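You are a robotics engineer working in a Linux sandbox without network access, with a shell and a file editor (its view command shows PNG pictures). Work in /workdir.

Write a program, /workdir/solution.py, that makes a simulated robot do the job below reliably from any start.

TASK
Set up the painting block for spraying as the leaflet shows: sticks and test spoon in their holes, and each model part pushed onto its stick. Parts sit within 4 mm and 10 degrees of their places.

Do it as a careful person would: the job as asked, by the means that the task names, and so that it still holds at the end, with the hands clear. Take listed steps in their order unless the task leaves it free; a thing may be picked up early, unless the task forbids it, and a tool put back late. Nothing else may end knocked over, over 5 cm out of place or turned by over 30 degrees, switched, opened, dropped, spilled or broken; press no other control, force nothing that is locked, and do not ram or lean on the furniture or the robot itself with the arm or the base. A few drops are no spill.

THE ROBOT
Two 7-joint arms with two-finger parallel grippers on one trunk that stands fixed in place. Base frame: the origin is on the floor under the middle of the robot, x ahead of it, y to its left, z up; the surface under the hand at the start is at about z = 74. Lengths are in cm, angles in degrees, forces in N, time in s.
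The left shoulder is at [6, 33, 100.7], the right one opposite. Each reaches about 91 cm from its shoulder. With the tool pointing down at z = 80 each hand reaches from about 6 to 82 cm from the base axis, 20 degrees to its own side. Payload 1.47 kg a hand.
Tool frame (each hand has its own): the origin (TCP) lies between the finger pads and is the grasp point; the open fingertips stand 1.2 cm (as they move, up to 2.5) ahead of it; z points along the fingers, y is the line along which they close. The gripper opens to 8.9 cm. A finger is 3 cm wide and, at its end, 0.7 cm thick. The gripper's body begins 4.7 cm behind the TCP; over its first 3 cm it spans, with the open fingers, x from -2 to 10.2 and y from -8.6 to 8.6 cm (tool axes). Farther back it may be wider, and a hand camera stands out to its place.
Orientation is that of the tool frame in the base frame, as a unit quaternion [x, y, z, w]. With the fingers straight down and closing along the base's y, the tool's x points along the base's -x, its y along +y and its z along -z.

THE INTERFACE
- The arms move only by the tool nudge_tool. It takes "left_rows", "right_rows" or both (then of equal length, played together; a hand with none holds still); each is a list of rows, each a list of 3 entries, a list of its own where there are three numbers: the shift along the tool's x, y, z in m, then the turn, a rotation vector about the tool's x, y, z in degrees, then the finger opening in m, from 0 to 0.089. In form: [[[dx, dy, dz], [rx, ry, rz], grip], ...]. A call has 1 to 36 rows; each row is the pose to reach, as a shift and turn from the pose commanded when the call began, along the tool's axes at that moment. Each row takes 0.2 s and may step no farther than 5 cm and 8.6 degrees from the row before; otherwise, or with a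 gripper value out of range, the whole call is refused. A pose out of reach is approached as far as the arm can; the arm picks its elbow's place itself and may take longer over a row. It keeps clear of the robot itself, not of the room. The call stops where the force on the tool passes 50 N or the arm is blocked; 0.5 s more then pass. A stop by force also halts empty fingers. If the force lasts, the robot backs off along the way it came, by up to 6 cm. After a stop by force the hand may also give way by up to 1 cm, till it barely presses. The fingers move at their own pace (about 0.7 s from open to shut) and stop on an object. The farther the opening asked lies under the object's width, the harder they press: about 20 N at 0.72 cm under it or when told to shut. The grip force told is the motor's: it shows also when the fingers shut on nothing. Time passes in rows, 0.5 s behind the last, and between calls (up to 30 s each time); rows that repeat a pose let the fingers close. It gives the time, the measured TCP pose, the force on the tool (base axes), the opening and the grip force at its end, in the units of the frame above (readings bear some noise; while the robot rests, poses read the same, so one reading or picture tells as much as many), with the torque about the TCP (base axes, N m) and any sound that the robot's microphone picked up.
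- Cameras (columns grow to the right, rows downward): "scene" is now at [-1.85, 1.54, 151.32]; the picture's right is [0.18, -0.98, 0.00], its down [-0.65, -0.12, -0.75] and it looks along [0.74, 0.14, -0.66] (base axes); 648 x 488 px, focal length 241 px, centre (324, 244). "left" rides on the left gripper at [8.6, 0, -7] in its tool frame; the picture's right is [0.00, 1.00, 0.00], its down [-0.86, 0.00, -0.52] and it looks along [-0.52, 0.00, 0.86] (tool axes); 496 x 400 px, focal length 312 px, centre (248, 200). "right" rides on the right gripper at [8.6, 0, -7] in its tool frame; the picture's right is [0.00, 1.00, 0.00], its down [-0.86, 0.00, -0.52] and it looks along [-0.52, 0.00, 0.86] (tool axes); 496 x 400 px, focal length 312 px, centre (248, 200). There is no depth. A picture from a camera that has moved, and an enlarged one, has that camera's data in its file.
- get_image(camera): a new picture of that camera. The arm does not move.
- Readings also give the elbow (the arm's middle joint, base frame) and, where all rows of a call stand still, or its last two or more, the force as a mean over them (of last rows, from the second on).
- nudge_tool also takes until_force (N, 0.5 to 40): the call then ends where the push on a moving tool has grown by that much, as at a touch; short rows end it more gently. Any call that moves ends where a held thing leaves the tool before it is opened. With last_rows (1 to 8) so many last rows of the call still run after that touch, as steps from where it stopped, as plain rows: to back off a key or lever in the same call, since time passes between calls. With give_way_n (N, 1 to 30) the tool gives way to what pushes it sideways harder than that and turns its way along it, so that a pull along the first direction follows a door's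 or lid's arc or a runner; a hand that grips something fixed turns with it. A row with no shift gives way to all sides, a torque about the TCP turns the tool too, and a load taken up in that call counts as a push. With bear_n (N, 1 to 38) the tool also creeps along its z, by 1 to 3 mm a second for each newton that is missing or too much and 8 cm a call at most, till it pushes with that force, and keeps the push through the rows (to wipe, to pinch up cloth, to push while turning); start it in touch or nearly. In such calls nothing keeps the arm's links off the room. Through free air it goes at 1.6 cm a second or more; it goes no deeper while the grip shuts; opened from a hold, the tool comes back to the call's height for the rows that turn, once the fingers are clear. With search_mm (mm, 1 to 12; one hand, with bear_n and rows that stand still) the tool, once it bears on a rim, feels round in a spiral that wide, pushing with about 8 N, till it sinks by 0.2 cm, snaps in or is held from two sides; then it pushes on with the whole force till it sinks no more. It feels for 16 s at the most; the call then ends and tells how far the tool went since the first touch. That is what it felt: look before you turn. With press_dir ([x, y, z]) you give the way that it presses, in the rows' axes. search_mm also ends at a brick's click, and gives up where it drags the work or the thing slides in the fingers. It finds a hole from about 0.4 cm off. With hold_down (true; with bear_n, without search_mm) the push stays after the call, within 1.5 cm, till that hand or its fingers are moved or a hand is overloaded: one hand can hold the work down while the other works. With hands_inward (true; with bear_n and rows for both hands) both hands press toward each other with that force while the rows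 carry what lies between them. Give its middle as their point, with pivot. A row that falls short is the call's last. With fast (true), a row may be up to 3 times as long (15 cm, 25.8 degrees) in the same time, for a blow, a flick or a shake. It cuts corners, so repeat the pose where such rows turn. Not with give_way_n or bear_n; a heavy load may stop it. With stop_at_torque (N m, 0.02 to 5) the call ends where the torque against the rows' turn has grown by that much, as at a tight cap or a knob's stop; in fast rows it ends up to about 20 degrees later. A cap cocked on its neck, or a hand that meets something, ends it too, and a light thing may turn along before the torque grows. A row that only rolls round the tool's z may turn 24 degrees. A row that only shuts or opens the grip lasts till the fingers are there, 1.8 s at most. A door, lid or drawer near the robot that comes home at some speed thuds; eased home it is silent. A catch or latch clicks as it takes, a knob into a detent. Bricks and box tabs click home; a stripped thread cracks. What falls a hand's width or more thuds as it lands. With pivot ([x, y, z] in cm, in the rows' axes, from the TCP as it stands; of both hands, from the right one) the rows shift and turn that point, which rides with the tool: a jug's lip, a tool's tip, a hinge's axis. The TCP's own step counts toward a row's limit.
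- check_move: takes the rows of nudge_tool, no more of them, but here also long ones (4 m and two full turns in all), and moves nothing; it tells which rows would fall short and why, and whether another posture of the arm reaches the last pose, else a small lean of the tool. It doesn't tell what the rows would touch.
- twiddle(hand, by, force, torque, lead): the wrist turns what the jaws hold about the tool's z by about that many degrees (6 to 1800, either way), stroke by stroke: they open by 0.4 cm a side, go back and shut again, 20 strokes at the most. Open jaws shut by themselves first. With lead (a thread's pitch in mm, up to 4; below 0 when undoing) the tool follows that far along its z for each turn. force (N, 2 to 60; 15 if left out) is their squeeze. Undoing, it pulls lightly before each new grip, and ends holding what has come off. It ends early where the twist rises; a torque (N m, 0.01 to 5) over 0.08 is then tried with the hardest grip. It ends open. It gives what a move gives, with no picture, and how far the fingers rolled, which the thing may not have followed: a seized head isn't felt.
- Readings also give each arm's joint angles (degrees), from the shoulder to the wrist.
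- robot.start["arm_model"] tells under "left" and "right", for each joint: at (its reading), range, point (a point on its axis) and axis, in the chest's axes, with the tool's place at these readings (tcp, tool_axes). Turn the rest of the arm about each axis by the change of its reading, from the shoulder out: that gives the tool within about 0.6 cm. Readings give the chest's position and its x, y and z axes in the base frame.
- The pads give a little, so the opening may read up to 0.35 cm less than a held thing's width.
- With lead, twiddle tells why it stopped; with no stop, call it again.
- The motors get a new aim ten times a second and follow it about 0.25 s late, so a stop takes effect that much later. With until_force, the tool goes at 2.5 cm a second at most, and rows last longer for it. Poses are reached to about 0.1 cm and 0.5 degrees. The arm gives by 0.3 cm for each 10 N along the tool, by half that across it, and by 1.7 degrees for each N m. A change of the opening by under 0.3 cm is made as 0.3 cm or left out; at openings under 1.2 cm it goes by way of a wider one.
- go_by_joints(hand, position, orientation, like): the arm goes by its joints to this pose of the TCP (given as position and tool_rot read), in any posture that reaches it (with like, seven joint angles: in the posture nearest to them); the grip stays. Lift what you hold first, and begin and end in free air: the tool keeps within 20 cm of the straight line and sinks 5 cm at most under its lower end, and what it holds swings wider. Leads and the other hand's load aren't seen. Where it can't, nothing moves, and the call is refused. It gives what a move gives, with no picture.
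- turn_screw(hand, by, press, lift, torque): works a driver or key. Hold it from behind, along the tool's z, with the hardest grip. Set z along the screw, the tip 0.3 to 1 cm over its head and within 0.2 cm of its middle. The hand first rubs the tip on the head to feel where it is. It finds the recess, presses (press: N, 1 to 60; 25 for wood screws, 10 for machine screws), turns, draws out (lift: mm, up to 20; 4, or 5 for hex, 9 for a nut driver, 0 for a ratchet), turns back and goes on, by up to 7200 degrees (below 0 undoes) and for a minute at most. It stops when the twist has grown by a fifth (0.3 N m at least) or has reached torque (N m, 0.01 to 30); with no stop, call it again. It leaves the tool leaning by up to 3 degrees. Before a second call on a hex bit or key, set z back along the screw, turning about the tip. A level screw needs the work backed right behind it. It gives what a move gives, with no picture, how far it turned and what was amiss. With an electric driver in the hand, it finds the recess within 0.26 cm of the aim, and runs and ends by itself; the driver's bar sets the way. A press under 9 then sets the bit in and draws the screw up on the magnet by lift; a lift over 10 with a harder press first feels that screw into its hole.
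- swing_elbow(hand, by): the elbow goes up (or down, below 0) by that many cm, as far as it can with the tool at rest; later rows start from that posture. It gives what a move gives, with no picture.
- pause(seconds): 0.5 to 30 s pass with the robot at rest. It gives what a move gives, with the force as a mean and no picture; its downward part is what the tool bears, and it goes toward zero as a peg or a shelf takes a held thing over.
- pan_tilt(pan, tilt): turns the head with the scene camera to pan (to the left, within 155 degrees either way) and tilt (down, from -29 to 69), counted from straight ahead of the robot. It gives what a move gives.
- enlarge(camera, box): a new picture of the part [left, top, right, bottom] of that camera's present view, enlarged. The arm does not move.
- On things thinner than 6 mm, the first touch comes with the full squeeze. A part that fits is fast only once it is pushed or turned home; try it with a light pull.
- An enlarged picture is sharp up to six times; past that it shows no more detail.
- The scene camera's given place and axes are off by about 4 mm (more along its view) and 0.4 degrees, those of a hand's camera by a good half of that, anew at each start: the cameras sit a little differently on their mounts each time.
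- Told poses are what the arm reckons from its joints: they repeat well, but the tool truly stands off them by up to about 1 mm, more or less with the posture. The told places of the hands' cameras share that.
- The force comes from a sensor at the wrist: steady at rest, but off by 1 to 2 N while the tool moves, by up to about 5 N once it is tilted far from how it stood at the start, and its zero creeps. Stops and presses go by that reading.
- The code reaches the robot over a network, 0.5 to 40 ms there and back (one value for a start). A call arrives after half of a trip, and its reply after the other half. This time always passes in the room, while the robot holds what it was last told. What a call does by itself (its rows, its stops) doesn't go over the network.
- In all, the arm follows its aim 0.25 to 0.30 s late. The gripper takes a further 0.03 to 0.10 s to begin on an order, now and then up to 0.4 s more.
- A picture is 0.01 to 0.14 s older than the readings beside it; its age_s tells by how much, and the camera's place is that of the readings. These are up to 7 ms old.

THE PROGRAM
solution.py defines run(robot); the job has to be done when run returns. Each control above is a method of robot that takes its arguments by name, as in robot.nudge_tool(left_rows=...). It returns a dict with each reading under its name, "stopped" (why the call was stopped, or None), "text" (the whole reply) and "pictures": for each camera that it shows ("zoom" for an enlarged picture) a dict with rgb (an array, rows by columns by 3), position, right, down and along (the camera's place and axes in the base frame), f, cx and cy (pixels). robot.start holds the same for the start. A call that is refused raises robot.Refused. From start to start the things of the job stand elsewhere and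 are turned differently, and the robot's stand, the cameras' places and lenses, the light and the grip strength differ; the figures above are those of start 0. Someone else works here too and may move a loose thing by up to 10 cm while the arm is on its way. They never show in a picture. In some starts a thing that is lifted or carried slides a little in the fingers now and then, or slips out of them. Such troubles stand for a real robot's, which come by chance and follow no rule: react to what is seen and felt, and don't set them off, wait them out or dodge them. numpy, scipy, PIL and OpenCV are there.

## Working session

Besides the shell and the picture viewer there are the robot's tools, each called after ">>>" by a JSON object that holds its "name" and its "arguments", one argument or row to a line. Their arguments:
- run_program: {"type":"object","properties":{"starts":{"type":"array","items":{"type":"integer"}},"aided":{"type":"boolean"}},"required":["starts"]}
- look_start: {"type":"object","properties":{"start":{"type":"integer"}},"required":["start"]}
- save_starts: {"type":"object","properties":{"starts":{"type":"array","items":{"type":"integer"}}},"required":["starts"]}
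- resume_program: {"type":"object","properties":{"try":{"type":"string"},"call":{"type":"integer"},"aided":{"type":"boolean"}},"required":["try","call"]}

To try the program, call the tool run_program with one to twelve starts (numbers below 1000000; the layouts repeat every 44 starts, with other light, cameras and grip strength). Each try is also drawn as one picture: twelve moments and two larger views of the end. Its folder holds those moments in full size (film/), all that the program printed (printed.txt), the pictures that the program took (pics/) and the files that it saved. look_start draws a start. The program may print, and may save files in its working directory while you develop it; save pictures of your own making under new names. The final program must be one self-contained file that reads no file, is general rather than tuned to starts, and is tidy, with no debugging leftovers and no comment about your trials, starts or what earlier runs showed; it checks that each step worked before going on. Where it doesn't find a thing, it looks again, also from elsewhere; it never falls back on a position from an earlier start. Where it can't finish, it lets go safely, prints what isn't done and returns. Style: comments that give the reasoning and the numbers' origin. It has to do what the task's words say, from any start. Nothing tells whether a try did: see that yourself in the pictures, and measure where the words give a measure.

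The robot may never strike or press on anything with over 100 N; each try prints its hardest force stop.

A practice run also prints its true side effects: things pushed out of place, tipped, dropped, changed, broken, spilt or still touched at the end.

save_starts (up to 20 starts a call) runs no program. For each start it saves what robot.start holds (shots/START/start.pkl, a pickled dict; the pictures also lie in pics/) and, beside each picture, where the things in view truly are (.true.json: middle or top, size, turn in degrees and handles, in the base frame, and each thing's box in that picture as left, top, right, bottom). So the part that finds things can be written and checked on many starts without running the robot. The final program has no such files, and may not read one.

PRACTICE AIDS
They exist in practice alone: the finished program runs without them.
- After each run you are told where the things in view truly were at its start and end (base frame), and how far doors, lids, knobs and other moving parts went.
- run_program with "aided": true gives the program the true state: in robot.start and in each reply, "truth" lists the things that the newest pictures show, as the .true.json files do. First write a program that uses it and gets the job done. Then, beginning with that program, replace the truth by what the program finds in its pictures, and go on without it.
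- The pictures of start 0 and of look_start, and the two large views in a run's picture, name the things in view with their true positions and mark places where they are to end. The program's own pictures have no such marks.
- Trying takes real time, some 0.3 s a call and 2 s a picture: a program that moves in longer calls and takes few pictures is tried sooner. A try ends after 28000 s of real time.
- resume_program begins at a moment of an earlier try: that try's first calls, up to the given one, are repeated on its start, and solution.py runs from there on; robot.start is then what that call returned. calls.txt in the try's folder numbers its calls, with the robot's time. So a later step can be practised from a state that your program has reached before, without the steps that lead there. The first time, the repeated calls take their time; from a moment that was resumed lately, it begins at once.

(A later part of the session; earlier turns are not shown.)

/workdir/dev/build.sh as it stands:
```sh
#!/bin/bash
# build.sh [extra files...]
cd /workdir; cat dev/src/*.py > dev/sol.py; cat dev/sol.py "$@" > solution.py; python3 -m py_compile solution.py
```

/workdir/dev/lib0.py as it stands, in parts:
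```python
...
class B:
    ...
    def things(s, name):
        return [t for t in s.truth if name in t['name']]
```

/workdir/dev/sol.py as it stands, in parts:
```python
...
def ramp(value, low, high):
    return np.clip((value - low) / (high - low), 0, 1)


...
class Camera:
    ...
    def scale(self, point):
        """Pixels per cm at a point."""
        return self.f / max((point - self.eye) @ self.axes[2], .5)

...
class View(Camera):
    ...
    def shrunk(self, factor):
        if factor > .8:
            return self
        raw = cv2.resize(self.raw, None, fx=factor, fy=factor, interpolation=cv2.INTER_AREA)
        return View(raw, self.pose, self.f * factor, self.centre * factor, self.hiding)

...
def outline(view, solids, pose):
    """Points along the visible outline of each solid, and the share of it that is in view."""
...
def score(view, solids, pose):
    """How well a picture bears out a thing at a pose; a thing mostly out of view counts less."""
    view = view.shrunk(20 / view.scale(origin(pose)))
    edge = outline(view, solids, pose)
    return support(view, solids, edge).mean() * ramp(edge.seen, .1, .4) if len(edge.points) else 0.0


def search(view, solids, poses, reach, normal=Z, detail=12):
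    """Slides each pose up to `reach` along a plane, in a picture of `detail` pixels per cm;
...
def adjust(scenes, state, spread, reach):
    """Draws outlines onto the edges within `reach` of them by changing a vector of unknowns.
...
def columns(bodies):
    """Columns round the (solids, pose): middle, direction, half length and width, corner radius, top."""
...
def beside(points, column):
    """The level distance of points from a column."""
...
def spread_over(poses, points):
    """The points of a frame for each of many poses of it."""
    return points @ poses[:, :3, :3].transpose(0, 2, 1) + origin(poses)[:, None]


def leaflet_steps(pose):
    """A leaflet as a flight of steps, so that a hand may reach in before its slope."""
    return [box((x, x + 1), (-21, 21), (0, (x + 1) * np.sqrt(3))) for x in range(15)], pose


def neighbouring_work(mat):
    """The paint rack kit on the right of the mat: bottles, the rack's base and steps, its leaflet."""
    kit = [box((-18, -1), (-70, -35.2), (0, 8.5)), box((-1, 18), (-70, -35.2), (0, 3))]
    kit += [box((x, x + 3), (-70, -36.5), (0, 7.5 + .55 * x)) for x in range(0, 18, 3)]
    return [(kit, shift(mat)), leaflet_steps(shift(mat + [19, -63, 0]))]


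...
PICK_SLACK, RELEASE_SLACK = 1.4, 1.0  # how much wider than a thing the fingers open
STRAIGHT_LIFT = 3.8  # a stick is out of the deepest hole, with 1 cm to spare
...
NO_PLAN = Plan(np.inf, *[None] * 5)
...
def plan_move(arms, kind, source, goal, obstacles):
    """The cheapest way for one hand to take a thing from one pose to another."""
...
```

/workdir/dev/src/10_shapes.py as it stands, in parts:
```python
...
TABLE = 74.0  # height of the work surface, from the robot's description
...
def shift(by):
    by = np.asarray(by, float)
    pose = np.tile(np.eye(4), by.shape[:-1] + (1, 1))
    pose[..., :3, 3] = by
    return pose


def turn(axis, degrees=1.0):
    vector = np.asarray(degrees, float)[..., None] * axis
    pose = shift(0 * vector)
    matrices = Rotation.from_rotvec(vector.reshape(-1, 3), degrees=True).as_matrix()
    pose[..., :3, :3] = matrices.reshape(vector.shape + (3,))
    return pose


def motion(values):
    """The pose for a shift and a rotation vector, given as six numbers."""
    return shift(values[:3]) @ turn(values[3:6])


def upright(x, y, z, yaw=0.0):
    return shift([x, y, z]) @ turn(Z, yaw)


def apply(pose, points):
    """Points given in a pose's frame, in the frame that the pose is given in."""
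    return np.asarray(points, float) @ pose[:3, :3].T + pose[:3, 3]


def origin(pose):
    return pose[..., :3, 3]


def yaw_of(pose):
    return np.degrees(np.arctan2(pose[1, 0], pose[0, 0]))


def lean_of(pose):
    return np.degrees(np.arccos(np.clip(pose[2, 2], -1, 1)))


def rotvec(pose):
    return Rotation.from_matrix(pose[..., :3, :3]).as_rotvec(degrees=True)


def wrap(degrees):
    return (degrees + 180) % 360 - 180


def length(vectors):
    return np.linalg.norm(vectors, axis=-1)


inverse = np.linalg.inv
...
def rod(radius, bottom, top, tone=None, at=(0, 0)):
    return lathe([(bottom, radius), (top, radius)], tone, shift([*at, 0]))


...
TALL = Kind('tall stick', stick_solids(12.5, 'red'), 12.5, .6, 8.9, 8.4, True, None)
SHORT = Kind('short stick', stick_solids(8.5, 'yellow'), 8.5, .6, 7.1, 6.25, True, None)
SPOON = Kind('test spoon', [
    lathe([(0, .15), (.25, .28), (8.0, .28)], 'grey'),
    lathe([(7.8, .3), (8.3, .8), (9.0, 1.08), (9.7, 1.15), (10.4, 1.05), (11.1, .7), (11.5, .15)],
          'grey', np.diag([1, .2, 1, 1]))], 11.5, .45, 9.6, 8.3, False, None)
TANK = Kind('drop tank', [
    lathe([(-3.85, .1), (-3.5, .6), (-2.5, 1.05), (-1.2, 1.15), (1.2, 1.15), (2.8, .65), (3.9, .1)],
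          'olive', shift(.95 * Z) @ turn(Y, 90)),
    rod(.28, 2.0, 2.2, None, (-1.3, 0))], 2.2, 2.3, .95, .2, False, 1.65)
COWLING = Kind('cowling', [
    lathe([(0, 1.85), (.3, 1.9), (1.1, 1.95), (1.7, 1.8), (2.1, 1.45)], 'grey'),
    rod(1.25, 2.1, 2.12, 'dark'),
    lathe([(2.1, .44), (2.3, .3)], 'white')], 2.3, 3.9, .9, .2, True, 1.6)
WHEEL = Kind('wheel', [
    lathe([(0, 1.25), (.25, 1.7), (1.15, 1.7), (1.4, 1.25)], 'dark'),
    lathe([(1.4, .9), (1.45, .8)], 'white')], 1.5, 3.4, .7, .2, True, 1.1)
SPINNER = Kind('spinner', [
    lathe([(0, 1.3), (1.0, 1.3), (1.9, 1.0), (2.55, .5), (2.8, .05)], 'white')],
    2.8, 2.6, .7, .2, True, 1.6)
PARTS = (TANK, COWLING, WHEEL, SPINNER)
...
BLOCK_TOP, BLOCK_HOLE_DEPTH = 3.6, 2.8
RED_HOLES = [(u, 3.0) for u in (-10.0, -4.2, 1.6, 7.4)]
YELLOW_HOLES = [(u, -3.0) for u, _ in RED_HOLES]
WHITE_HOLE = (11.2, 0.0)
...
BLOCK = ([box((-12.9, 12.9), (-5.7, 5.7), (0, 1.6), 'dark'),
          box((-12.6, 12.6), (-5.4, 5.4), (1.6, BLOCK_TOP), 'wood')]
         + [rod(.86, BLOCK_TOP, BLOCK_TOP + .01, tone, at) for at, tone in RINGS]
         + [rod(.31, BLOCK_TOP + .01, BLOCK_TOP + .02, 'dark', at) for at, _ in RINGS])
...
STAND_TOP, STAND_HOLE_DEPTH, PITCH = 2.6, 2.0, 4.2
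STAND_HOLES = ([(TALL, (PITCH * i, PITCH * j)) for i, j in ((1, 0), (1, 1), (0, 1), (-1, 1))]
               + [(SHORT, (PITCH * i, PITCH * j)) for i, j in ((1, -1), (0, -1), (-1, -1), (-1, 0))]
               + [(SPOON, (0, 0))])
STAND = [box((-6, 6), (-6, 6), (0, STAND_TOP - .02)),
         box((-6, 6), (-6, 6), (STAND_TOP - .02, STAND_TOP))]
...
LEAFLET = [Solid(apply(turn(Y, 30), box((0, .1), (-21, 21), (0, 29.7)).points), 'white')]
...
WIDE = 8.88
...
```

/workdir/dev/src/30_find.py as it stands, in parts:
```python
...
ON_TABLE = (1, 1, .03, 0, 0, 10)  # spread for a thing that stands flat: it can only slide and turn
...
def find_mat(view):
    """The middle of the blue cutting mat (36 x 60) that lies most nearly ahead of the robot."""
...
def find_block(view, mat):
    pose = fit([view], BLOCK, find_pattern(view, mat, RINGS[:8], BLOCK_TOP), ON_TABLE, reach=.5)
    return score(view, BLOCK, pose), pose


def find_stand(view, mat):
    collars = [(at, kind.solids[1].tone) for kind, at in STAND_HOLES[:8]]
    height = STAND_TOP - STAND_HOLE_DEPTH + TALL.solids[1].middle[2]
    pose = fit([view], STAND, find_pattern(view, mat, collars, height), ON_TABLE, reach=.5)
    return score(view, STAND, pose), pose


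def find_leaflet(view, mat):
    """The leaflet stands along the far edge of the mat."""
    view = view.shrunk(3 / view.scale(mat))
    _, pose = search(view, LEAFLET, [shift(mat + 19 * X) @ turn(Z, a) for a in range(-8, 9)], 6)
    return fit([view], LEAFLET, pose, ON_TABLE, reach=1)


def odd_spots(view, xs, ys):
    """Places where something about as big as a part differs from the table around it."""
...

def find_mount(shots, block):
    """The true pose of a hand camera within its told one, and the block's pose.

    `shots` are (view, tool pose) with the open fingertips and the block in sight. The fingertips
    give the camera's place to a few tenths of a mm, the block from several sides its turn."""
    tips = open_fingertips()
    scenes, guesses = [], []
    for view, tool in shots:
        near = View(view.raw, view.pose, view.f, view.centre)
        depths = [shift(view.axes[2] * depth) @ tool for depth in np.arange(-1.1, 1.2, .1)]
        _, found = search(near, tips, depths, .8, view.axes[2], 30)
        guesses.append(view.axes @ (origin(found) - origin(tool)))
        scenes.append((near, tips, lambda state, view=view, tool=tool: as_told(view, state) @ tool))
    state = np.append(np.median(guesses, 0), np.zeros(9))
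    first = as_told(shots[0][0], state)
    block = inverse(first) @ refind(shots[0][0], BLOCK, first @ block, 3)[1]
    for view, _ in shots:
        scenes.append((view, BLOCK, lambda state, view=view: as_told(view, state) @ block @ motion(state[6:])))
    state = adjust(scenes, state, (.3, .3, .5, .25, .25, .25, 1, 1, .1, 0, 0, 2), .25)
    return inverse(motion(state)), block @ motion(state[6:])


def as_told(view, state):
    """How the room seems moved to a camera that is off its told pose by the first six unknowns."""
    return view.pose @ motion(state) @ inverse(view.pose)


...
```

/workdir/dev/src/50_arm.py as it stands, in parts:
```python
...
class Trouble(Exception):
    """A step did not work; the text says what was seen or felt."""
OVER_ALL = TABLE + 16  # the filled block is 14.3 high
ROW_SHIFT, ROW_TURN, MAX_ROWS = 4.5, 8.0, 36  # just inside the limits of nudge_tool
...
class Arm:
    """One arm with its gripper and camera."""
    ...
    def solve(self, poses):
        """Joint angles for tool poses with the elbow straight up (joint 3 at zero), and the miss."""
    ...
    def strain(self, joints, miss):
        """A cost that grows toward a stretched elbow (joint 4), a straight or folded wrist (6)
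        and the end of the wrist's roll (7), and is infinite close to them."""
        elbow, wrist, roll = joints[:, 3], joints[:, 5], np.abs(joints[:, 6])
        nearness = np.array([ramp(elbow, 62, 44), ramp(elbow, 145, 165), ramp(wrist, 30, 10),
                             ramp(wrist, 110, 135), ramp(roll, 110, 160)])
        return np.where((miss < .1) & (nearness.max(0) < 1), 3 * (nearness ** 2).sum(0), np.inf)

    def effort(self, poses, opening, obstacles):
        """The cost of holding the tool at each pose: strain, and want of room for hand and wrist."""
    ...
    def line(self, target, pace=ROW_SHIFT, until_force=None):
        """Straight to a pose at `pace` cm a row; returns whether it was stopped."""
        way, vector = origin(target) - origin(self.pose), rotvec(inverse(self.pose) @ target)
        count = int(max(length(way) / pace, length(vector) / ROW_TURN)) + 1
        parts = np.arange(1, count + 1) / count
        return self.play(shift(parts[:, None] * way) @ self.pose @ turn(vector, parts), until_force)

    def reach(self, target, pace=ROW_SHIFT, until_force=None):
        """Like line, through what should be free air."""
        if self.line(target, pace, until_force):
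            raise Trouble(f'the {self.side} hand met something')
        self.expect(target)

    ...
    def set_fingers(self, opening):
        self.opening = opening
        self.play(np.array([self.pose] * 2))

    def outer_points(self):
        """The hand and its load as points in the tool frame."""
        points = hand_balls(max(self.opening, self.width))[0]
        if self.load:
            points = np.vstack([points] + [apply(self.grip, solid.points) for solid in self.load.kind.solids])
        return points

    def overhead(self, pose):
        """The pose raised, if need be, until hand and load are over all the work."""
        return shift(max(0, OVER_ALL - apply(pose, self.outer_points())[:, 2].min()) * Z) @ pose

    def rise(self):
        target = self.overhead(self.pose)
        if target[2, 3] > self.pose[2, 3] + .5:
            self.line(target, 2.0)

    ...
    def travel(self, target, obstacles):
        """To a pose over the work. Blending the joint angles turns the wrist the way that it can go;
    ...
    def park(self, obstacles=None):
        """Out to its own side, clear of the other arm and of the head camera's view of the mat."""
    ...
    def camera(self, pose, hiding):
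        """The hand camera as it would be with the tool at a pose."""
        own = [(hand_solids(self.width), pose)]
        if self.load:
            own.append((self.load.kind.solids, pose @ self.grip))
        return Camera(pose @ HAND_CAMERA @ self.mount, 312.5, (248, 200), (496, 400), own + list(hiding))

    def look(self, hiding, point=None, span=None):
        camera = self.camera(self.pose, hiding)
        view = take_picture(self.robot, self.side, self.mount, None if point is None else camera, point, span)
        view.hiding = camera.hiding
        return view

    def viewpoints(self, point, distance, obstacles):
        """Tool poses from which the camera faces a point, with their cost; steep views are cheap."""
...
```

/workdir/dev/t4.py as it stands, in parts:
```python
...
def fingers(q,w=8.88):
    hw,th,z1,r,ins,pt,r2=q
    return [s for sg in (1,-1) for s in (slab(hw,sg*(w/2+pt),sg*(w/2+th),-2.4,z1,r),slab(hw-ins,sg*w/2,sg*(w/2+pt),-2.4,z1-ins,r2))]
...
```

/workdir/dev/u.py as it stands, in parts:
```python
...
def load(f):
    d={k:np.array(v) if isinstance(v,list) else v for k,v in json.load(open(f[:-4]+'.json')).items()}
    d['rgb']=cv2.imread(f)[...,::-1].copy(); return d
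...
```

View /tmp/m.png

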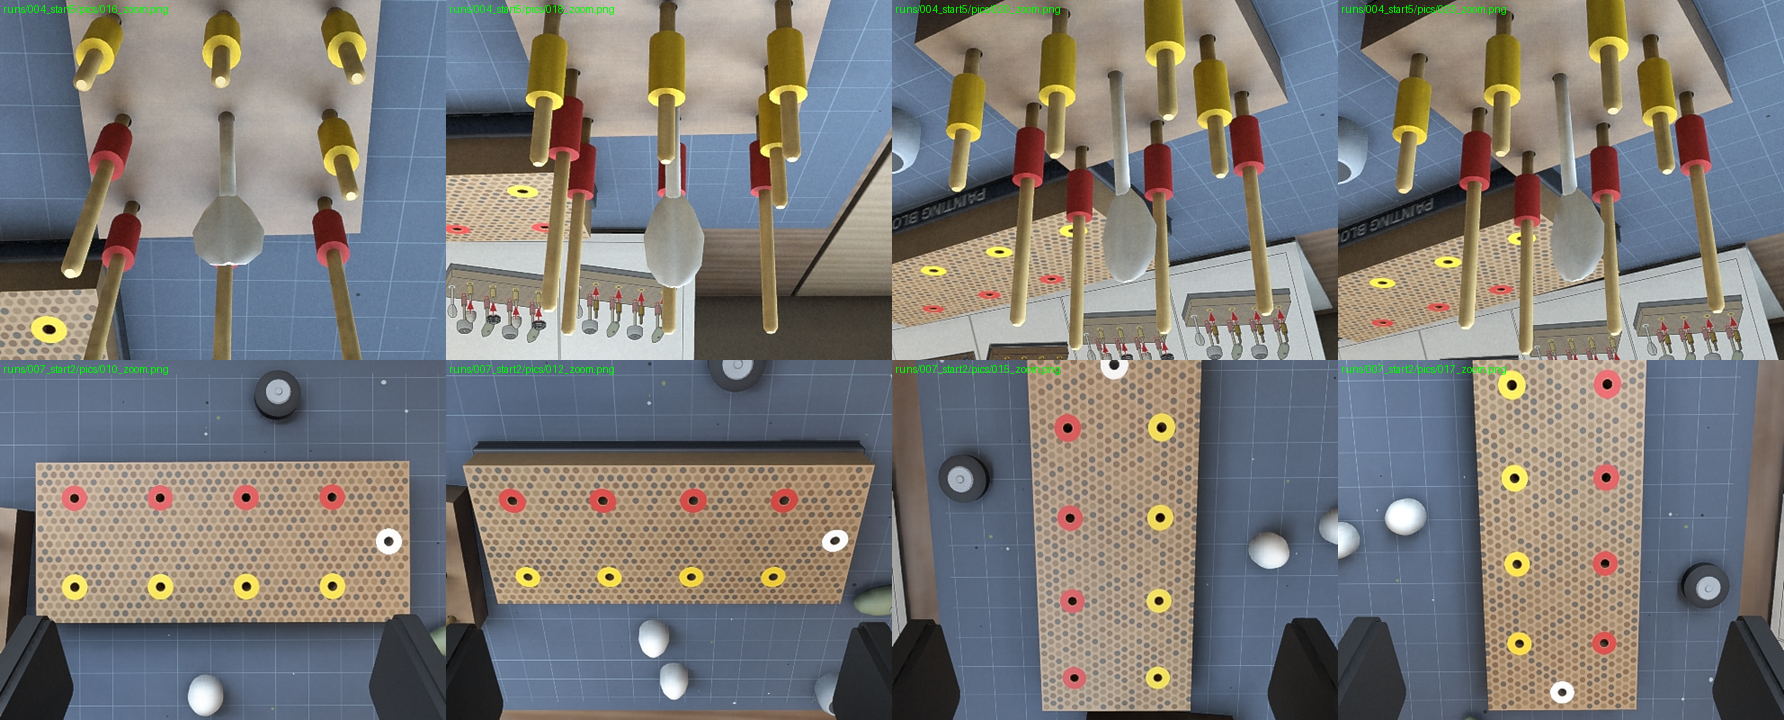

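```bash
cd /workdir/dev; python3 - <<'EOF'
p='src/50_arm.py'; s=open(p).read()
s=s.replace('''        """The pose raised, if need be, until hand and load are over all the work."""
        return shift(max(0, OVER_ALL - apply(pose, self.outer_points())[:, 2].min()) * Z) @ pose
''','''        """The pose raised until hand and load are over all the work. The arm's reach is shorter
        up there, so the tool leans outward as far as that needs."""
        axis = np.cross(origin(pose) - self.pivots[0], Z)
        leans = np.arange(0, 22, 3)
        poses = shift(origin(pose)) @ turn(axis / length(axis), leans) @ shift(-origin(pose)) @ pose
        poses[:, 2, 3] += np.maximum(0, OVER_ALL - spread_over(poses, self.outer_points())[..., 2].min(1))
        return poses[np.argmin(self.strain(*self.solve(poses)) + leans / 3)]
''')
open(p,'w').write(s)
p='src/30_find.py'; s=open(p).read()
s=s.replace('''

def find_mount(''','''

def find_loose(view, xs, ys, stances):
    """(score, kind, pose) of whatever on the table looks like a kind in one of its (kind, stance)."""
    found = []
    for spot in odd_spots(view, xs, ys):
        small = view.shrunk(8 / view.scale(spot))
        for kind, stance in stances:
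            yaws = (0,) if kind.round and abs(stance[2, 2]) > .99 else range(0, 360, 15)
            rough, pose = search(small, kind.solids, [upright(*spot[:2], TABLE, yaw) @ stance for yaw in yaws], 2)
            if rough > .42:
                pose = fit([view], kind.solids, pose, ON_TABLE)
                found.append((score(view, kind.solids, pose), kind, pose))
    return found


def find_mount(''')
open(p,'w').write(s)
EOF
cat > src/70_job.py <<'EOF'


# ------------------------------------------------------------------- the job

SEEN = .45  # a true match scores 0.6 to 0.85, bare table or another thing mostly under 0.4


class Thing:
    def __init__(self, kind, pose):
        self.kind, self.pose = kind, pose


class Slot:
    """A place that the leaflet shows: in a hole of the block, or on the stick of the slot `under`."""

    def __init__(self, kind, hole, under=None):
        self.kind, self.hole, self.under = kind, hole, under
        self.thing = None

    def __str__(self):
        return f'{self.kind.name} at {self.hole} on the block'


def leaflet_slots():
    """Steps 2 to 6 of the leaflet, in its order."""
    tall = [Slot(TALL, hole) for hole in RED_HOLES]
    short = [Slot(SHORT, hole) for hole in YELLOW_HOLES]
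    return (tall + [Slot(kind, stick.hole, stick) for kind, stick in zip((TANK, COWLING) * 2, tall)]
            + [Slot(SPOON, WHITE_HOLE)]
            + short + [Slot(kind, stick.hole, stick) for kind, stick in zip((WHEEL, SPINNER) * 2, short)])


class Job:
    def __init__(self, robot):
        self.robot = robot
        self.arms = [Arm(robot, 'right'), Arm(robot, 'left')]
        self.slots = leaflet_slots()
        self.things = []
        self.head_mount = np.eye(4)
        self.mat = self.block = self.stand = self.leaflet = None

    # What is where

    def loose(self, kind):
        placed = [slot.thing for slot in self.slots]
        return [thing for thing in self.things if thing.kind is kind and thing not in placed]

    def bodies(self, *without):
        held = [arm.load for arm in self.arms]
        return [(BLOCK[:2], self.block), (STAND[:1], self.stand)] + [
            (thing.kind.solids, thing.pose) for thing in self.things if thing not in (*without, *held)]

    def obstacles(self, *without):
        return columns(self.bodies(*without) + [leaflet_steps(self.leaflet)] + neighbouring_work(self.mat))

    def goal(self, slot):
        """The pose of a slot's thing. Tanks lie across the block, their tails away from the yellow row."""
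        seat = self.block @ upright(*slot.hole, BLOCK_TOP - BLOCK_HOLE_DEPTH, 90 if slot.kind is TANK else 0)
        if slot.under is None:
            return seat
        stick = slot.under.thing.pose if slot.under.thing else seat
        return shift(apply(stick, slot.under.kind.height * Z) - slot.kind.socket * Z - origin(seat)) @ seat

    def take_turn(self, arm):
        """One arm works at a time."""
        for other in self.arms:
            if other is not arm:
                other.park(self.obstacles())

    # Looking round

    def head_view(self, whole=None, point=None, span=None):
        return take_picture(self.robot, 'scene', self.head_mount, whole, point, span)

    def find_fixtures(self):
        """Finds mat, leaflet, block and stand with the head camera; returns the whole and a closer view."""
        for pan, tilt in ((10, 50), (25, 42), (-5, 56)):
            self.robot.pan_tilt(pan=pan, tilt=tilt)
            whole = self.head_view()
            mat = find_mat(whole)
            if mat is None:
                continue
            close = self.head_view(whole, mat + 2 * X + 2 * Z, 62)
            (block_score, block), (stand_score, stand) = find_block(close, mat), find_stand(close, mat)
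            if min(block_score, stand_score) > SEEN:
                self.mat, self.block, self.stand, self.leaflet = mat, block, stand, find_leaflet(whole, mat)
                return whole, close
        raise Trouble('the block and the stand of sticks are not to be seen')

    def calibrate(self, arm):
        """Looks at the block with the hand turned three ways, to learn how its camera really sits."""
        self.take_turn(arm)
        obstacles = self.obstacles()
        middle = origin(self.block) + BLOCK_TOP * Z
        poses, cost = map(np.concatenate, zip(*[arm.viewpoints(middle, far, obstacles) for far in (29, 38)]))
        if not len(poses):
            raise Trouble(f'the {arm.side} hand cannot get a look at the block')
        cost = cost + length(origin(poses) - middle) / 4
        shots = []
        arm.opening = WIDE
        for _ in range(3):
            arm.travel(poses[cost.argmin()], obstacles)
            shots.append((arm.look([]), arm.pose))
            cost = cost + 8 * ramp(length(rotvec(inverse(arm.pose) @ poses)), 120, 0)
        arm.mount, self.block = find_mount(shots, self.block)

    def prepare(self):
        for arm in self.arms:
            arm.park()
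        _, close = self.find_fixtures()
        as_seen = self.block
        for arm in self.arms:
            self.calibrate(arm)
        # The hands have found the block to a mm, and that shows how far off the head camera is.
        first = np.append(close.axes @ (origin(as_seen) - origin(self.block)), np.zeros(3))
        scenes = [(close, BLOCK, lambda state: as_told(close, state) @ self.block)]
        self.head_mount = inverse(motion(adjust(scenes, first, (.4, .4, .8, .4, .4, .4), .5)))
        self.take_turn(None)
        block = self.block
        self.find_fixtures()
        self.block = block
        self.things = [Thing(kind, self.stand @ upright(*at, STAND_TOP - STAND_HOLE_DEPTH))
                       for kind, at in STAND_HOLES]
        self.survey()

    def survey(self):
        """Finds the loose parts anew."""
        self.take_turn(None)
        self.things = [thing for thing in self.things
                       if thing.kind not in PARTS or thing not in self.loose(thing.kind)]
        view = self.head_view(self.head_view(), self.mat + 2 * X + 2 * Z, 62)
        view.hiding = self.bodies() + [(LEAFLET, self.leaflet)]
        xs, ys = self.mat[0] + np.array([-20, 32]), self.mat[1] + np.array([-35, 31])
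        self.accept(find_loose(view, xs, ys, [(kind, np.eye(4)) for kind in PARTS]))

    def accept(self, found):
        for value, kind, pose in sorted(found, key=lambda item: -item[0]):
            middle = apply(pose, kind.solids[0].middle)
            wanted = sum(slot.kind is kind for slot in self.slots) > sum(thing.kind is kind for thing in self.things)
            if value > .55 and wanted and all(beside(middle, column) > .5 for column in columns(self.bodies())):
                self.things.append(Thing(kind, pose))

    # Looking closely

    def locate(self, arm, thing, reach):
        """Refines a thing's pose with the hand camera; returns its score."""
        kind, pose = thing.kind, thing.pose
        middle = apply(pose, kind.height / 2 * Z)
        view = arm.look(self.bodies(thing), middle, 2 * (kind.solids[0].radius + reach) + 1)
        _, found = search(view, kind.solids, [pose], reach)
        if kind.socket is None:
            found = fit([view], kind.solids, found, (.5, .5, .04, 2, 2, 6), shift(origin(pose) + Z), pose)
        elif pose[2, 3] > TABLE + 5:
            found = fit([view], kind.solids, found, (.3, .3, .1, 3, 3, 15), None, pose)
        else:
            found = fit([view], kind.solids, found, ON_TABLE, None, shift((TABLE - pose[2, 3]) * Z) @ found)
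        value = score(view, kind.solids, found)
        if value > .3:
            thing.pose = found
        return value

    def check_grip(self, arm):
        """Measures how the held thing sits in the fingers."""
        kind, pose = arm.load.kind, arm.pose @ arm.grip
        view = arm.look([], apply(pose, kind.height / 2 * Z), 2 * kind.solids[0].radius + 1.5)
        view.hiding = view.hiding[:1]
        frame = upright(*apply(pose, kind.hold * Z), yaw_of(arm.pose @ turn(Z, 90)) - 90)
        pose = fit([view], kind.solids, pose, (.2, .04, .05, .6, 2, 1), frame)
        arm.grip = inverse(arm.pose) @ pose
        return score(view, kind.solids, pose)

    def check_target(self, arm, slot, close):
        """Measures the block and, for a part, the stick that takes it."""
        hole = apply(self.block, [*slot.hole, BLOCK_TOP])
        stick = slot.under and slot.under.thing
        if not close:
            view = arm.look(self.bodies()[1:])
            block = fit([view], BLOCK, self.block, (.3, .3, .05, 0, 0, 1))
            value = score(view, BLOCK, block)
            moved = block @ inverse(self.block)
            self.block = block
            for other in self.slots:
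                if other.thing:
                    other.thing.pose = moved @ other.thing.pose
        if stick:
            view = arm.look(self.bodies(stick), apply(stick.pose, .65 * stick.kind.height * Z), .75 * stick.kind.height)
            stick.pose = fit([view], stick.kind.solids, stick.pose, (.04, .04, .03, 1, 1, 0),
                             shift(hole - BLOCK_HOLE_DEPTH / 2 * Z), self.goal(slot.under), .25)
            value = score(view, stick.kind.solids, stick.pose)
        elif close:
            view = arm.look(self.bodies()[1:], hole, 6)
            self.block = fit([view], BLOCK[2:], self.block, (.1, .1, 0, 0, 0, 0), reach=.2)
            value = score(view, BLOCK[2:], self.block)
        return value

    def vantage(self, arm, pose, solids, target, hiding):
        """A pose over the work near the given one, from which the hand camera sees most of a target."""
        across = pose[:3, 1] * [1, 1, 0]
        steps = np.array([a * across + b * np.cross(across, Z) for a in (0, -5, 5, -8, 8) for b in (0, -4, 4)])
        poses = shift(steps) @ arm.overhead(pose)
        seen = np.array([outline(arm.camera(pose, hiding), solids, target).seen for pose in poses])
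        cost = arm.effort(poses, arm.width, self.obstacles()) / 30 + length(steps) / 60 - seen
        return poses[cost.argmin()]

    # Handling

    def pick(self, plan, thing):
        arm, kind = plan.arm, thing.kind
        self.take_turn(arm)
        tool = inverse(thing.pose) @ plan.pick
        arm.opening = plan.width + PICK_SLACK
        arm.travel(self.vantage(arm, plan.pick, kind.solids, thing.pose, self.bodies(thing)), self.obstacles())
        if self.locate(arm, thing, 1.6) < .3:
            raise Trouble(f'the {kind.name} is no longer where it was')
        arm.reach(arm.overhead(thing.pose @ tool))
        arm.reach(shift((kind.height - kind.floor + 1.2) * Z) @ thing.pose @ tool, 2.5)
        if self.locate(arm, thing, .6) < .3:
            raise Trouble(f'the {kind.name} is no longer where it was')
        arm.reach(thing.pose @ tool, .4, until_force=6)
        arm.set_fingers(0)
        if abs(arm.width - plan.width) > .38:
            raise Trouble(f'the fingers closed to {arm.width} cm instead of on the {kind.name}')
        arm.load, arm.grip = thing, inverse(tool)
        arm.reach(shift(STRAIGHT_LIFT * thing.pose[:3, 2]) @ arm.pose, 1.0)

    def mount(self, plan, slot):
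        arm, thing = plan.arm, plan.arm.load
        stick = slot.under and slot.under.thing
        spin = turn(Z, yaw_of(inverse(self.goal(slot)) @ plan.place @ arm.grip) if slot.kind.round else 0)
        depth = slot.kind.socket or BLOCK_HOLE_DEPTH

        def tool(height):
            return shift(height * Z) @ self.goal(slot) @ spin @ inverse(arm.grip)

        if stick:
            target = stick.kind.solids, stick.pose
        else:
            target = [rod(1.5, BLOCK_TOP, BLOCK_TOP + .1, None, slot.hole)], self.block
        arm.travel(self.vantage(arm, tool(0), *target, self.bodies(stick)), self.obstacles())
        self.check_target(arm, slot, False)
        if self.check_grip(arm) < .25 or arm.width < plan.width - .4:
            raise Trouble(f'the {slot.kind.name} has left the fingers')
        arm.reach(arm.overhead(tool(0)))
        for attempt in range(3):
            arm.reach(tool(depth + .8), 2.0)
            self.check_target(arm, slot, True)
            self.check_grip(arm)
            arm.reach(tool(depth + .3), .3)
            arm.line(tool(-1.0), .15, until_force=5)
            short = (arm.pose @ arm.grip)[2, 3] - self.goal(slot)[2, 3]
            if short < depth / 2:
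                break
        else:
            raise Trouble(f'the {slot.kind.name} stops {short:.1f} cm short of its place')
        arm.line(shift(max(arm.force[2] - 1, 0) / 14 * Z) @ arm.pose, .15)
        thing.pose = arm.pose @ arm.grip
        arm.load, slot.thing = None, thing
        arm.set_fingers(plan.width + RELEASE_SLACK)
        arm.reach(shift(STRAIGHT_LIFT * Z) @ arm.pose, 1.0)
        arm.rise()
        self.locate(arm, thing, .5)

    def best_plan(self, slot):
        plans = [(plan_move(self.arms, slot.kind, thing.pose, self.goal(slot), self.obstacles(thing, slot.under and slot.under.thing)), thing)
                 for thing in self.loose(slot.kind)[:2]]
        return min(plans, key=lambda item: item[0].cost, default=(NO_PLAN, None))

    def fill(self, slot):
        plan, thing = self.best_plan(slot)
        if plan.arm is None:
            raise Trouble(f'no hand can bring a {slot.kind.name} to its place')
        self.pick(plan, thing)
        self.mount(plan, slot)

    def work(self):
        self.prepare()
        for slot in self.slots:
            for attempt in range(2):
                try:
                    if not slot.thing and (slot.under is None or slot.under.thing):
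                        self.fill(slot)
                except Trouble as trouble:
                    print(f'{slot}: {trouble}')
                    for arm in self.arms:
                        if arm.load:
                            self.things.remove(arm.load)
                            arm.load = None
                            arm.set_fingers(arm.width + 1)
                    self.survey()


def run(robot):
    Job(robot).work()
EOF
cat > wrap.py <<'EOF'


# ======================= development wrapper
import pickle as _pk, time as _tm, traceback as _tb
np.set_printoptions(precision=2, suppress=True, linewidth=220)
_S = dict(n=0, pic=0, truth=[], t=0, log=[], view=None, all={})
_NAMES = {'tall stick': 'tall', 'short stick': 'short', 'test spoon': 'spoon', 'drop tank': 'tank', 'cowling': 'cowling', 'wheel': 'wheel', 'spinner': 'spinner'}
_print = print
def print(*a): _print('[%d %.0fs]' % (_S['n'], _S['t']), *a)
class _Spy:
    def __init__(s, r): s.r = r; s.start = r.start; s.Refused = r.Refused
    def __getattr__(s, name):
        def call(**kw):
            _S['n'] += 1
            try: r = getattr(s.r, name)(**kw)
            except s.r.Refused as e:
                print('REFUSED', name, e); raise
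            if name in ('get_image', 'enlarge'): _S['pic'] += 1; _S['truth'] = r.get('truth') or []
            else:
                ex = [l for l in r['text'].split('\n') if l and not l.startswith(('left_', 'right_', 'time_s', 'chest', 'head pan', 'left joints', 'right joints'))]
                h = 'left' if 'left_rows' in kw or kw.get('hand') == 'left' else 'right'
                _S['log'].append(dict(tag='move', n=_S['n'], name=name, h=h, kw=kw, r={k: v for k, v in r.items() if k.startswith(h) or k in ('stopped', 'time_s')}, ex=ex))
                ex = [l for l in ex if 'has grown' not in l and 'touch' not in l[:40]]
                if ex: print('   >>', name, ' | '.join(ex)[:300], 'F', r.get(h + '_force'), 'w', r.get(h + '_gripper_width'))
            _S['t'] = r.get('time_s', _S['t'])
            return r
        return call
_take = take_picture
def take_picture(*a, **k):
    v = _take(*a, **k); v.index = _S['pic'] - 1; _S['view'] = v; return v
def _dump(v): return dict(index=v.index, pose=v.pose, f=v.f, centre=v.centre, hiding=[([s.points for s in S], p) for S, p in v.hiding])
def _true(kind, pose):
    c = apply(pose, kind.height / 2 * Z); ts = [t for t in _S['truth'] if _NAMES[kind.name] in t['name']]
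    if not ts: return ''
    t = min(ts, key=lambda t: length(c - t['centre']))
    return 'err %s tilt %.1f/%s%s' % (c - t['centre'], lean_of(pose), t['tilt'], '' if kind.round else ' yaw %.1f' % wrap(yaw_of(pose) - t['yaw']))
_fit = fit
def fit(views, solids, pose, spread, frame=None, prior=None, reach=.3):
    out = _fit(views, solids, pose, spread, frame, prior, reach)
    who = _tb.extract_stack(limit=2)[0].name
    if who != 'find_loose' and hasattr(views[0], 'index'):
        _S['log'].append(dict(tag='fit', who=who, n=_S['n'], views=[_dump(v) for v in views], solids=[(s.points, s.tone) for s in solids], pose=pose, spread=spread, frame=frame, prior=prior, reach=reach, out=out, truth=_S['truth']))
    return out
def _after(cls, name, say):
    f = getattr(cls, name)
    def g(self, *a, **k):
        old = {arm: arm.grip for arm in getattr(self, 'arms', [])}
        r = f(self, *a, **k); _S['old'] = old; say(self, r, *a); return r
    setattr(cls, name, g)
def _before(cls, name, say):
    f = getattr(cls, name)
    def g(self, *a, **k):
        say(self, *a); return f(self, *a, **k)
    setattr(cls, name, g)
def _blk(j):
    ts = [t for t in _S['truth'] if t['name'] == 'painting block']
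    return 'block %s %.2f' % (origin(j.block), yaw_of(j.block)) + (' true %s %s' % (ts[0]['centre'][:2], ts[0]['yaw']) if ts else '')
_after(Job, 'calibrate', lambda j, r, arm: print('mount', arm.side, origin(arm.mount), rotvec(arm.mount), 'told', origin(inverse(arm.pose) @ _S['view'].pose), _blk(j)))
_after(Job, 'survey', lambda j, r, *a: print('survey', [(t.kind.name[:7], *np.round(origin(t.pose)[:2], 1).tolist(), round(lean_of(t.pose))) for t in j.things if t in j.loose(t.kind) and (t.kind.socket or lean_of(t.pose) > 20)]))
_after(Job, 'locate', lambda j, r, arm, th, *a: print('  locate', th.kind.name, '%.2f' % r, _true(th.kind, th.pose)))
def _sg(j, r, arm, *a):
    d = arm.grip @ inverse(_S['old'][arm]); print('  grip %.2f' % (r or 0), 'w', arm.width, 'd', origin(arm.grip) - origin(_S['old'][arm]), rotvec(d), _true(arm.load.kind, arm.pose @ arm.grip))
_after(Job, 'check_grip', _sg)
_after(Job, 'check_target', lambda j, r, arm, slot, *a: print('  target %.2f' % (r or 0), origin(j.goal(slot)), _true(slot.under.kind, slot.under.thing.pose) if slot.under else _blk(j)))
_before(Job, 'pick', lambda j, plan, th: print('PICK', th.kind.name, origin(th.pose), plan.arm.side, 'cost %.1f tilt %.0f w %.1f' % (plan.cost, np.degrees(np.arcsin(-plan.pick[2, 0])), plan.width)))
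_line = Arm.line
def _ln(self, target, pace=ROW_SHIFT, until_force=None):
    r = _line(self, target, pace, until_force)
    if until_force and (r or self.load): print('  touch', r, 'left', origin(self.pose) - origin(target), 'F', self.force, 'load z %.2f' % (self.pose @ self.grip)[2, 3] if self.load else '')
    return r
Arm.line = _ln
_run = run
def run(robot):
    t = _tm.time(); c = _tm.process_time()
    try: _run(_Spy(robot))
    except Exception: _print(_tb.format_exc())
    _pk.dump(_S['log'], open('log.pkl', 'wb'))
    _print(('.' * 50 + '\n') * 0 + 'real %.0f cpu %.0f calls %d pics %d' % (_tm.time() - t, _tm.process_time() - c, _S['n'], _S['pic']))
EOF
./build.sh dev/wrap.py
```

```text
(no output)
```

>>> {"name": "run_program", "arguments": {
  "starts": [4,12],
  "aided": true
}}

```text
start 4: the program ran to its end; ended at 740 s after 447 calls; force stops 0; side effects: none; picture: runs/012_start4/film.png
truly, at the start (base frame, cm): painting block middle [53.4, 15.5, 75.8], turned -1.0 degrees; short painting stick middle [60.7, 33.8, 78.8], turned -87.0 degrees; model wheel middle [59.3, -13.9, 74.7], turned 98.0 degrees; short painting stick middle [60.9, 29.6, 78.9], turned -87.0 degrees; model spinner middle [54.2, -18.6, 75.4], turned 9.0 degrees; short painting stick middle [61.1, 25.3, 78.9], turned -87.0 degrees; model wheel middle [66.4, -0.4, 74.7], turned -90.0 degrees; short painting stick middle [65.0, 34.1, 78.9], turned -87.0 degrees; model spinner middle [47.4, -4.8, 75.4], turned -126.0 degrees; tall painting stick middle [65.4, 25.4, 80.8], turned -87.0 degrees; primed drop tank middle [70.1, -13.7, 75.1], turned 112.0 degrees; tall painting stick middle [69.2, 34.2, 80.8], turned -87.0 degrees; round cowling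 middle [72.9, 8.8, 75.1], turned 157.0 degrees; tall painting stick middle [69.4, 29.9, 80.8], turned -87.0 degrees; primed drop tank middle [58.7, 1.0, 75.1], turned 132.0 degrees; tall painting stick middle [69.7, 25.6, 80.8], turned -87.0 degrees
truly, at the end (base frame, cm): painting block middle [53.4, 15.5, 75.8], turned -1.0 degrees; short painting stick middle [49.1, 12.5, 79.0], turned -166.0 degrees; model wheel middle [55.1, 12.5, 82.8], turned -133.0 degrees; short painting stick middle [43.3, 12.7, 79.0], turned 180.0 degrees; model spinner middle [52.5, 19.0, 78.7], turned 144.0 degrees; short painting stick middle [55.0, 12.5, 79.0], turned 90.0 degrees; model wheel middle [43.2, 12.7, 82.8], turned -41.0 degrees; short painting stick middle [60.8, 12.2, 79.1], turned 129.0 degrees; model spinner middle [46.6, 14.8, 78.7], turned 22.0 degrees; tall painting stick middle [49.2, 18.7, 81.0], turned 57.0 degrees; primed drop tank middle [55.2, 18.2, 86.9], turned 89.0 degrees; tall painting stick middle [55.1, 18.3, 81.0], turned -121.0 degrees; round cowling middle [49.0, 18.8, 86.9], turned -150.0 degrees; tall painting stick middle [60.8, 18.4, 81.0], turned 160.0 degrees; primed drop tank middle [43.7, 18.4, 86.9], turned 89.0 degrees; tall painting stick middle [43.6, 18.5, 81.0], turned 107.0 degrees
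e spinner 0.68 err [ 0.   -0.12  0.04] tilt 0.0/0
[387 608s]   target 0.43 [49.   11.9  81.73] err [-0.15 -0.37 -0.01] tilt 3.3/2
[388 608s]   grip 0.10 w 2.6 d [ 0.08  0.   -0.1 ] [-0.07  1.72  0.05] err [ 0.02 -0.09  0.11] tilt 1.5/1
[388 608s] spinner at (-4.2, -3.0) on the block: the spinner has left the fingers
[393 616s] survey [('wheel', 59.3, -14.0, 0), ('spinner', 54.2, -18.6, 0), ('spinner', 81.0, 9.1, 0)]
[393 616s] PICK spinner [ 54.23 -18.62  74.  ] left cost 1.2 tilt 10 w 2.6
[396 639s]   locate spinner 0.83 err [-0.05 -0.15  0.02] tilt 0.0/0
[399 642s]   locate spinner 0.83 err [-0.08 -0.08  0.05] tilt 0.0/0
[407 655s]   target 0.82 [49.11 12.22 81.74] err [-0.09 -0.19 -0.01] tilt 1.3/2
[408 655s]   grip 0.20 w 2.6 d [ 0.29 -0.02 -0.12] [ 0.01  1.83 -0.08] err [-0.   -0.23  0.09] tilt 1.9/1
[408 655s] spinner at (-4.2, -3.0) on the block: the spinner has left the fingers
[409 655s]    >> nudge_tool heard: thud F [-0.4, -0.5, 0.1] w 3.56
[413 663s] survey [('wheel', 59.3, -14.0, 0), ('spinner', 81.0, 9.1, 0), ('spinner', 73.1, 22.7, 0)]
[413 663s] PICK wheel [ 59.28 -14.04  74.  ] right cost 0.9 tilt 0 w 3.4
[415 680s]   locate wheel 0.75 err [-0.06 -0.07  0.07] tilt 0.0/0
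[418 683s]   locate wheel 0.78 err [-0.07 -0.02  0.08] tilt 0.0/0
[426 696s]   target 0.82 [54.97 12.41 82.2 ] err [-0.03  0.04  0.05] tilt 0.4/1
[427 696s]   grip 0.82 w 3.32 d [ 0.14  0.01 -0.04] [-0.32  1.95 -0.08] err [0.02 0.01 0.11] tilt 2.0/1
[430 699s]   target 0.00 [54.98 12.44 82.2 ] err [-0.02  0.04  0.05] tilt 0.0/1
[431 699s]   grip 0.53 w 3.32 d [-0.03  0.   -0.01] [-0.17  0.69  0.01] err [ 0.02 -0.01  0.1 ] tilt 0.7/1
[433 700s]    >> nudge_tool stopped in row 15 (right hand): the force on the tool changed by as much as was asked; the commanded pose now lies on the row's line, as far along as the tool got F [0.4, 0.1, 0.9] w 3.32
[433 704s]   touch True left [0.06 0.07 0.99] F [0.4 0.1 0.9] load z 82.19
[438 708s]   locate wheel 0.76 err [0.04 0.11 0.11] tilt 1.9/1
[438 708s] PICK spinner [73.08 22.75 74.  ] left cost 2.0 tilt 0 w 2.6
[442 722s]   locate spinner 0.16 err [20.58  3.75 -3.3 ] tilt 0.0/108
[442 722s] spinner at (7.4, -3.0) on the block: the spinner is no longer where it was
[445 726s] survey [('spinner', 82.0, -15.0, 0), ('spinner', 80.9, 9.8, 0)]
[445 726s] spinner at (7.4, -3.0) on the block: no hand can bring a spinner to its place
[447 726s] survey [('spinner', 80.9, 9.8, 0), ('spinner', 82.0, -15.0, 0)]
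real 1008 cpu 158 calls 447 pics 144

start 12: the program ran to its end; ended at 861 s after 512 calls; force stops 0; side effects: none; picture: runs/012_start12/film.png
truly, at the start (base frame, cm): painting block middle [55.3, 11.6, 75.8], turned 66.0 degrees; short painting stick middle [54.4, 37.6, 78.8], turned -89.0 degrees; model wheel middle [76.3, -12.7, 74.7], turned -20.0 degrees; short painting stick middle [54.5, 33.3, 78.9], turned -89.0 degrees; model spinner middle [46.3, -10.2, 75.4], turned -94.0 degrees; short painting stick middle [54.6, 29.0, 78.9], turned -89.0 degrees; model wheel middle [41.5, 5.6, 74.7], turned -95.0 degrees; short painting stick middle [58.7, 37.7, 78.9], turned -89.0 degrees; model spinner middle [71.9, -3.3, 75.4], turned -105.0 degrees; tall painting stick middle [58.8, 29.0, 80.8], turned -89.0 degrees; primed drop tank middle [54.1, -9.6, 75.1], turned 69.0 degrees; tall painting stick middle [62.9, 37.7, 80.8], turned -89.0 degrees; round cowling middle [49.1, -20.5, 75.1], turned 167.0 degrees; tall painting stick middle [63.0, 33.4, 80.8], turned -89.0 degrees; primed drop tank middle [66.4, -12.0, 75.1], turned 23.0 degrees; tall painting stick middle [63.1, 29.1, 80.8], turned -89.0 degrees
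truly, at the end (base frame, cm): painting block middle [55.3, 11.6, 75.8], turned 66.0 degrees; short painting stick middle [61.1, 17.2, 79.0], turned 166.0 degrees; model wheel middle [53.9, 1.3, 82.8], turned 165.0 degrees; short painting stick middle [56.3, 6.6, 79.0], turned 157.0 degrees; model spinner middle [52.0, 11.2, 79.0], turned 127.0 degrees; model wheel middle [55.3, 13.4, 78.3], turned 72.0 degrees; short painting stick middle [58.8, 11.9, 79.1], turned -73.0 degrees; model spinner middle [61.2, 17.2, 83.2], turned 60.0 degrees; tall painting stick middle [50.9, 8.9, 81.0], turned 66.0 degrees; primed drop tank middle [48.6, 3.3, 86.9], turned 157.0 degrees; tall painting stick middle [53.2, 14.4, 81.0], turned -111.0 degrees; round cowling middle [59.8, 25.6, 75.2], turned -44.0 degrees; tall painting stick middle [55.5, 19.6, 81.0], turned 169.0 degrees; primed drop tank middle [53.0, 14.5, 86.9], turned 157.0 degrees; tall painting stick middle [48.6, 3.5, 81.0], turned 115.0 degrees; round cowling middle [51.0, 8.7, 86.9], turned 56.0 degrees
s asked; the commanded pose now lies on the row's line, as far along as the tool got F [0.0, 0.0, 0.6] w 3.41
[456 750s]   touch True left [-0.02  0.02  2.28] F [0.  0.  0.6] load z 83.47
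[456 750s] wheel at (1.6, -3.0) on the block: the wheel stops 1.3 cm short of its place
[462 760s] survey [('spinner', 72.2, -3.2, 0), ('spinner', 80.3, 33.7, 0)]
[462 760s] wheel at (1.6, -3.0) on the block: no hand can bring a wheel to its place
[464 760s] survey [('spinner', 72.2, -3.2, 0), ('spinner', 81.8, -6.4, 0)]
[464 760s] PICK spinner [72.21 -3.16 74.  ] left cost 1.9 tilt -15 w 2.6
[467 792s]   locate spinner 0.81 err [ 0.1  -0.02  0.01] tilt 0.0/0
[470 795s]   locate spinner 0.76 err [0.09 0.02 0.03] tilt 0.0/0
[477 805s]   target 0.74 [61.14 17.3  81.71] err [0.11 0.07 0.06] tilt 0.6/0
[478 805s]   grip 0.14 w 2.52 d [ 0.04 -0.06 -0.01] [ 0.05  1.8  -0.08] err [0.04 0.06 0.06] tilt 2.1/1
[478 805s] spinner at (7.4, -3.0) on the block: the spinner has left the fingers
[482 811s] survey [('spinner', 72.2, 18.0, 0), ('spinner', 81.8, -6.4, 0)]
[482 811s] PICK spinner [72.21 17.98 74.  ] left cost 0.9 tilt -0 w 2.6
[485 831s]   locate spinner 0.81 err [0.06 0.1  0.02] tilt 0.0/0
[488 833s]   locate spinner 0.80 err [0.03 0.08 0.04] tilt 0.0/0
[495 845s]   target 0.81 [61.08 17.26 81.71] err [0.09 0.06 0.06] tilt 0.1/0
[496 845s]   grip 0.26 w 2.55 d [ 0.2   0.01 -0.06] [-0.02  3.35 -0.  ] err [ 0.06  0.05 -0.  ] tilt 3.3/0
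[499 847s]   target 0.72 [61.11 17.23 81.71] err [0.1  0.04 0.06] tilt 0.2/0
[500 847s]   grip 0.16 w 2.55 d [ 0.06  0.02 -0.  ] [-0.11  0.6  -0.03] err [ 0.15 -0.07  0.11] tilt 0.8/3
[502 848s]    >> nudge_tool stopped in row 6 (left hand): the force on the tool changed by as much as was asked; the commanded pose now lies on the row's line, as far along as the tool got F [0.5, -0.2, 0.8] w 2.55
[502 850s]   touch True left [-0.01  0.03  2.62] F [ 0.5 -0.2  0.8] load z 83.33
[504 851s]   target 0.77 [61.11 17.23 81.71] err [0.1  0.04 0.06] tilt 0.2/0
[505 851s]   grip 0.15 w 2.55 d [-0.01  0.01 -0.01] [-0.04  0.69 -0.06] err [ 0.1  -0.07  0.03] tilt 0.2/5
[507 852s]    >> nudge_tool stopped in row 17 (left hand): the force on the tool changed by as much as was asked; the commanded pose now lies on the row's line, as far along as the tool got F [0.9, -0.3, 1.1] w 2.55
[507 856s]   touch True left [0.06 0.02 1.14] F [ 0.9 -0.3  1.1] load z 81.85
[512 861s]   locate spinner 0.76 err [0.12 0.07 0.12] tilt 2.0/1
real 1150 cpu 197 calls 512 pics 169
```

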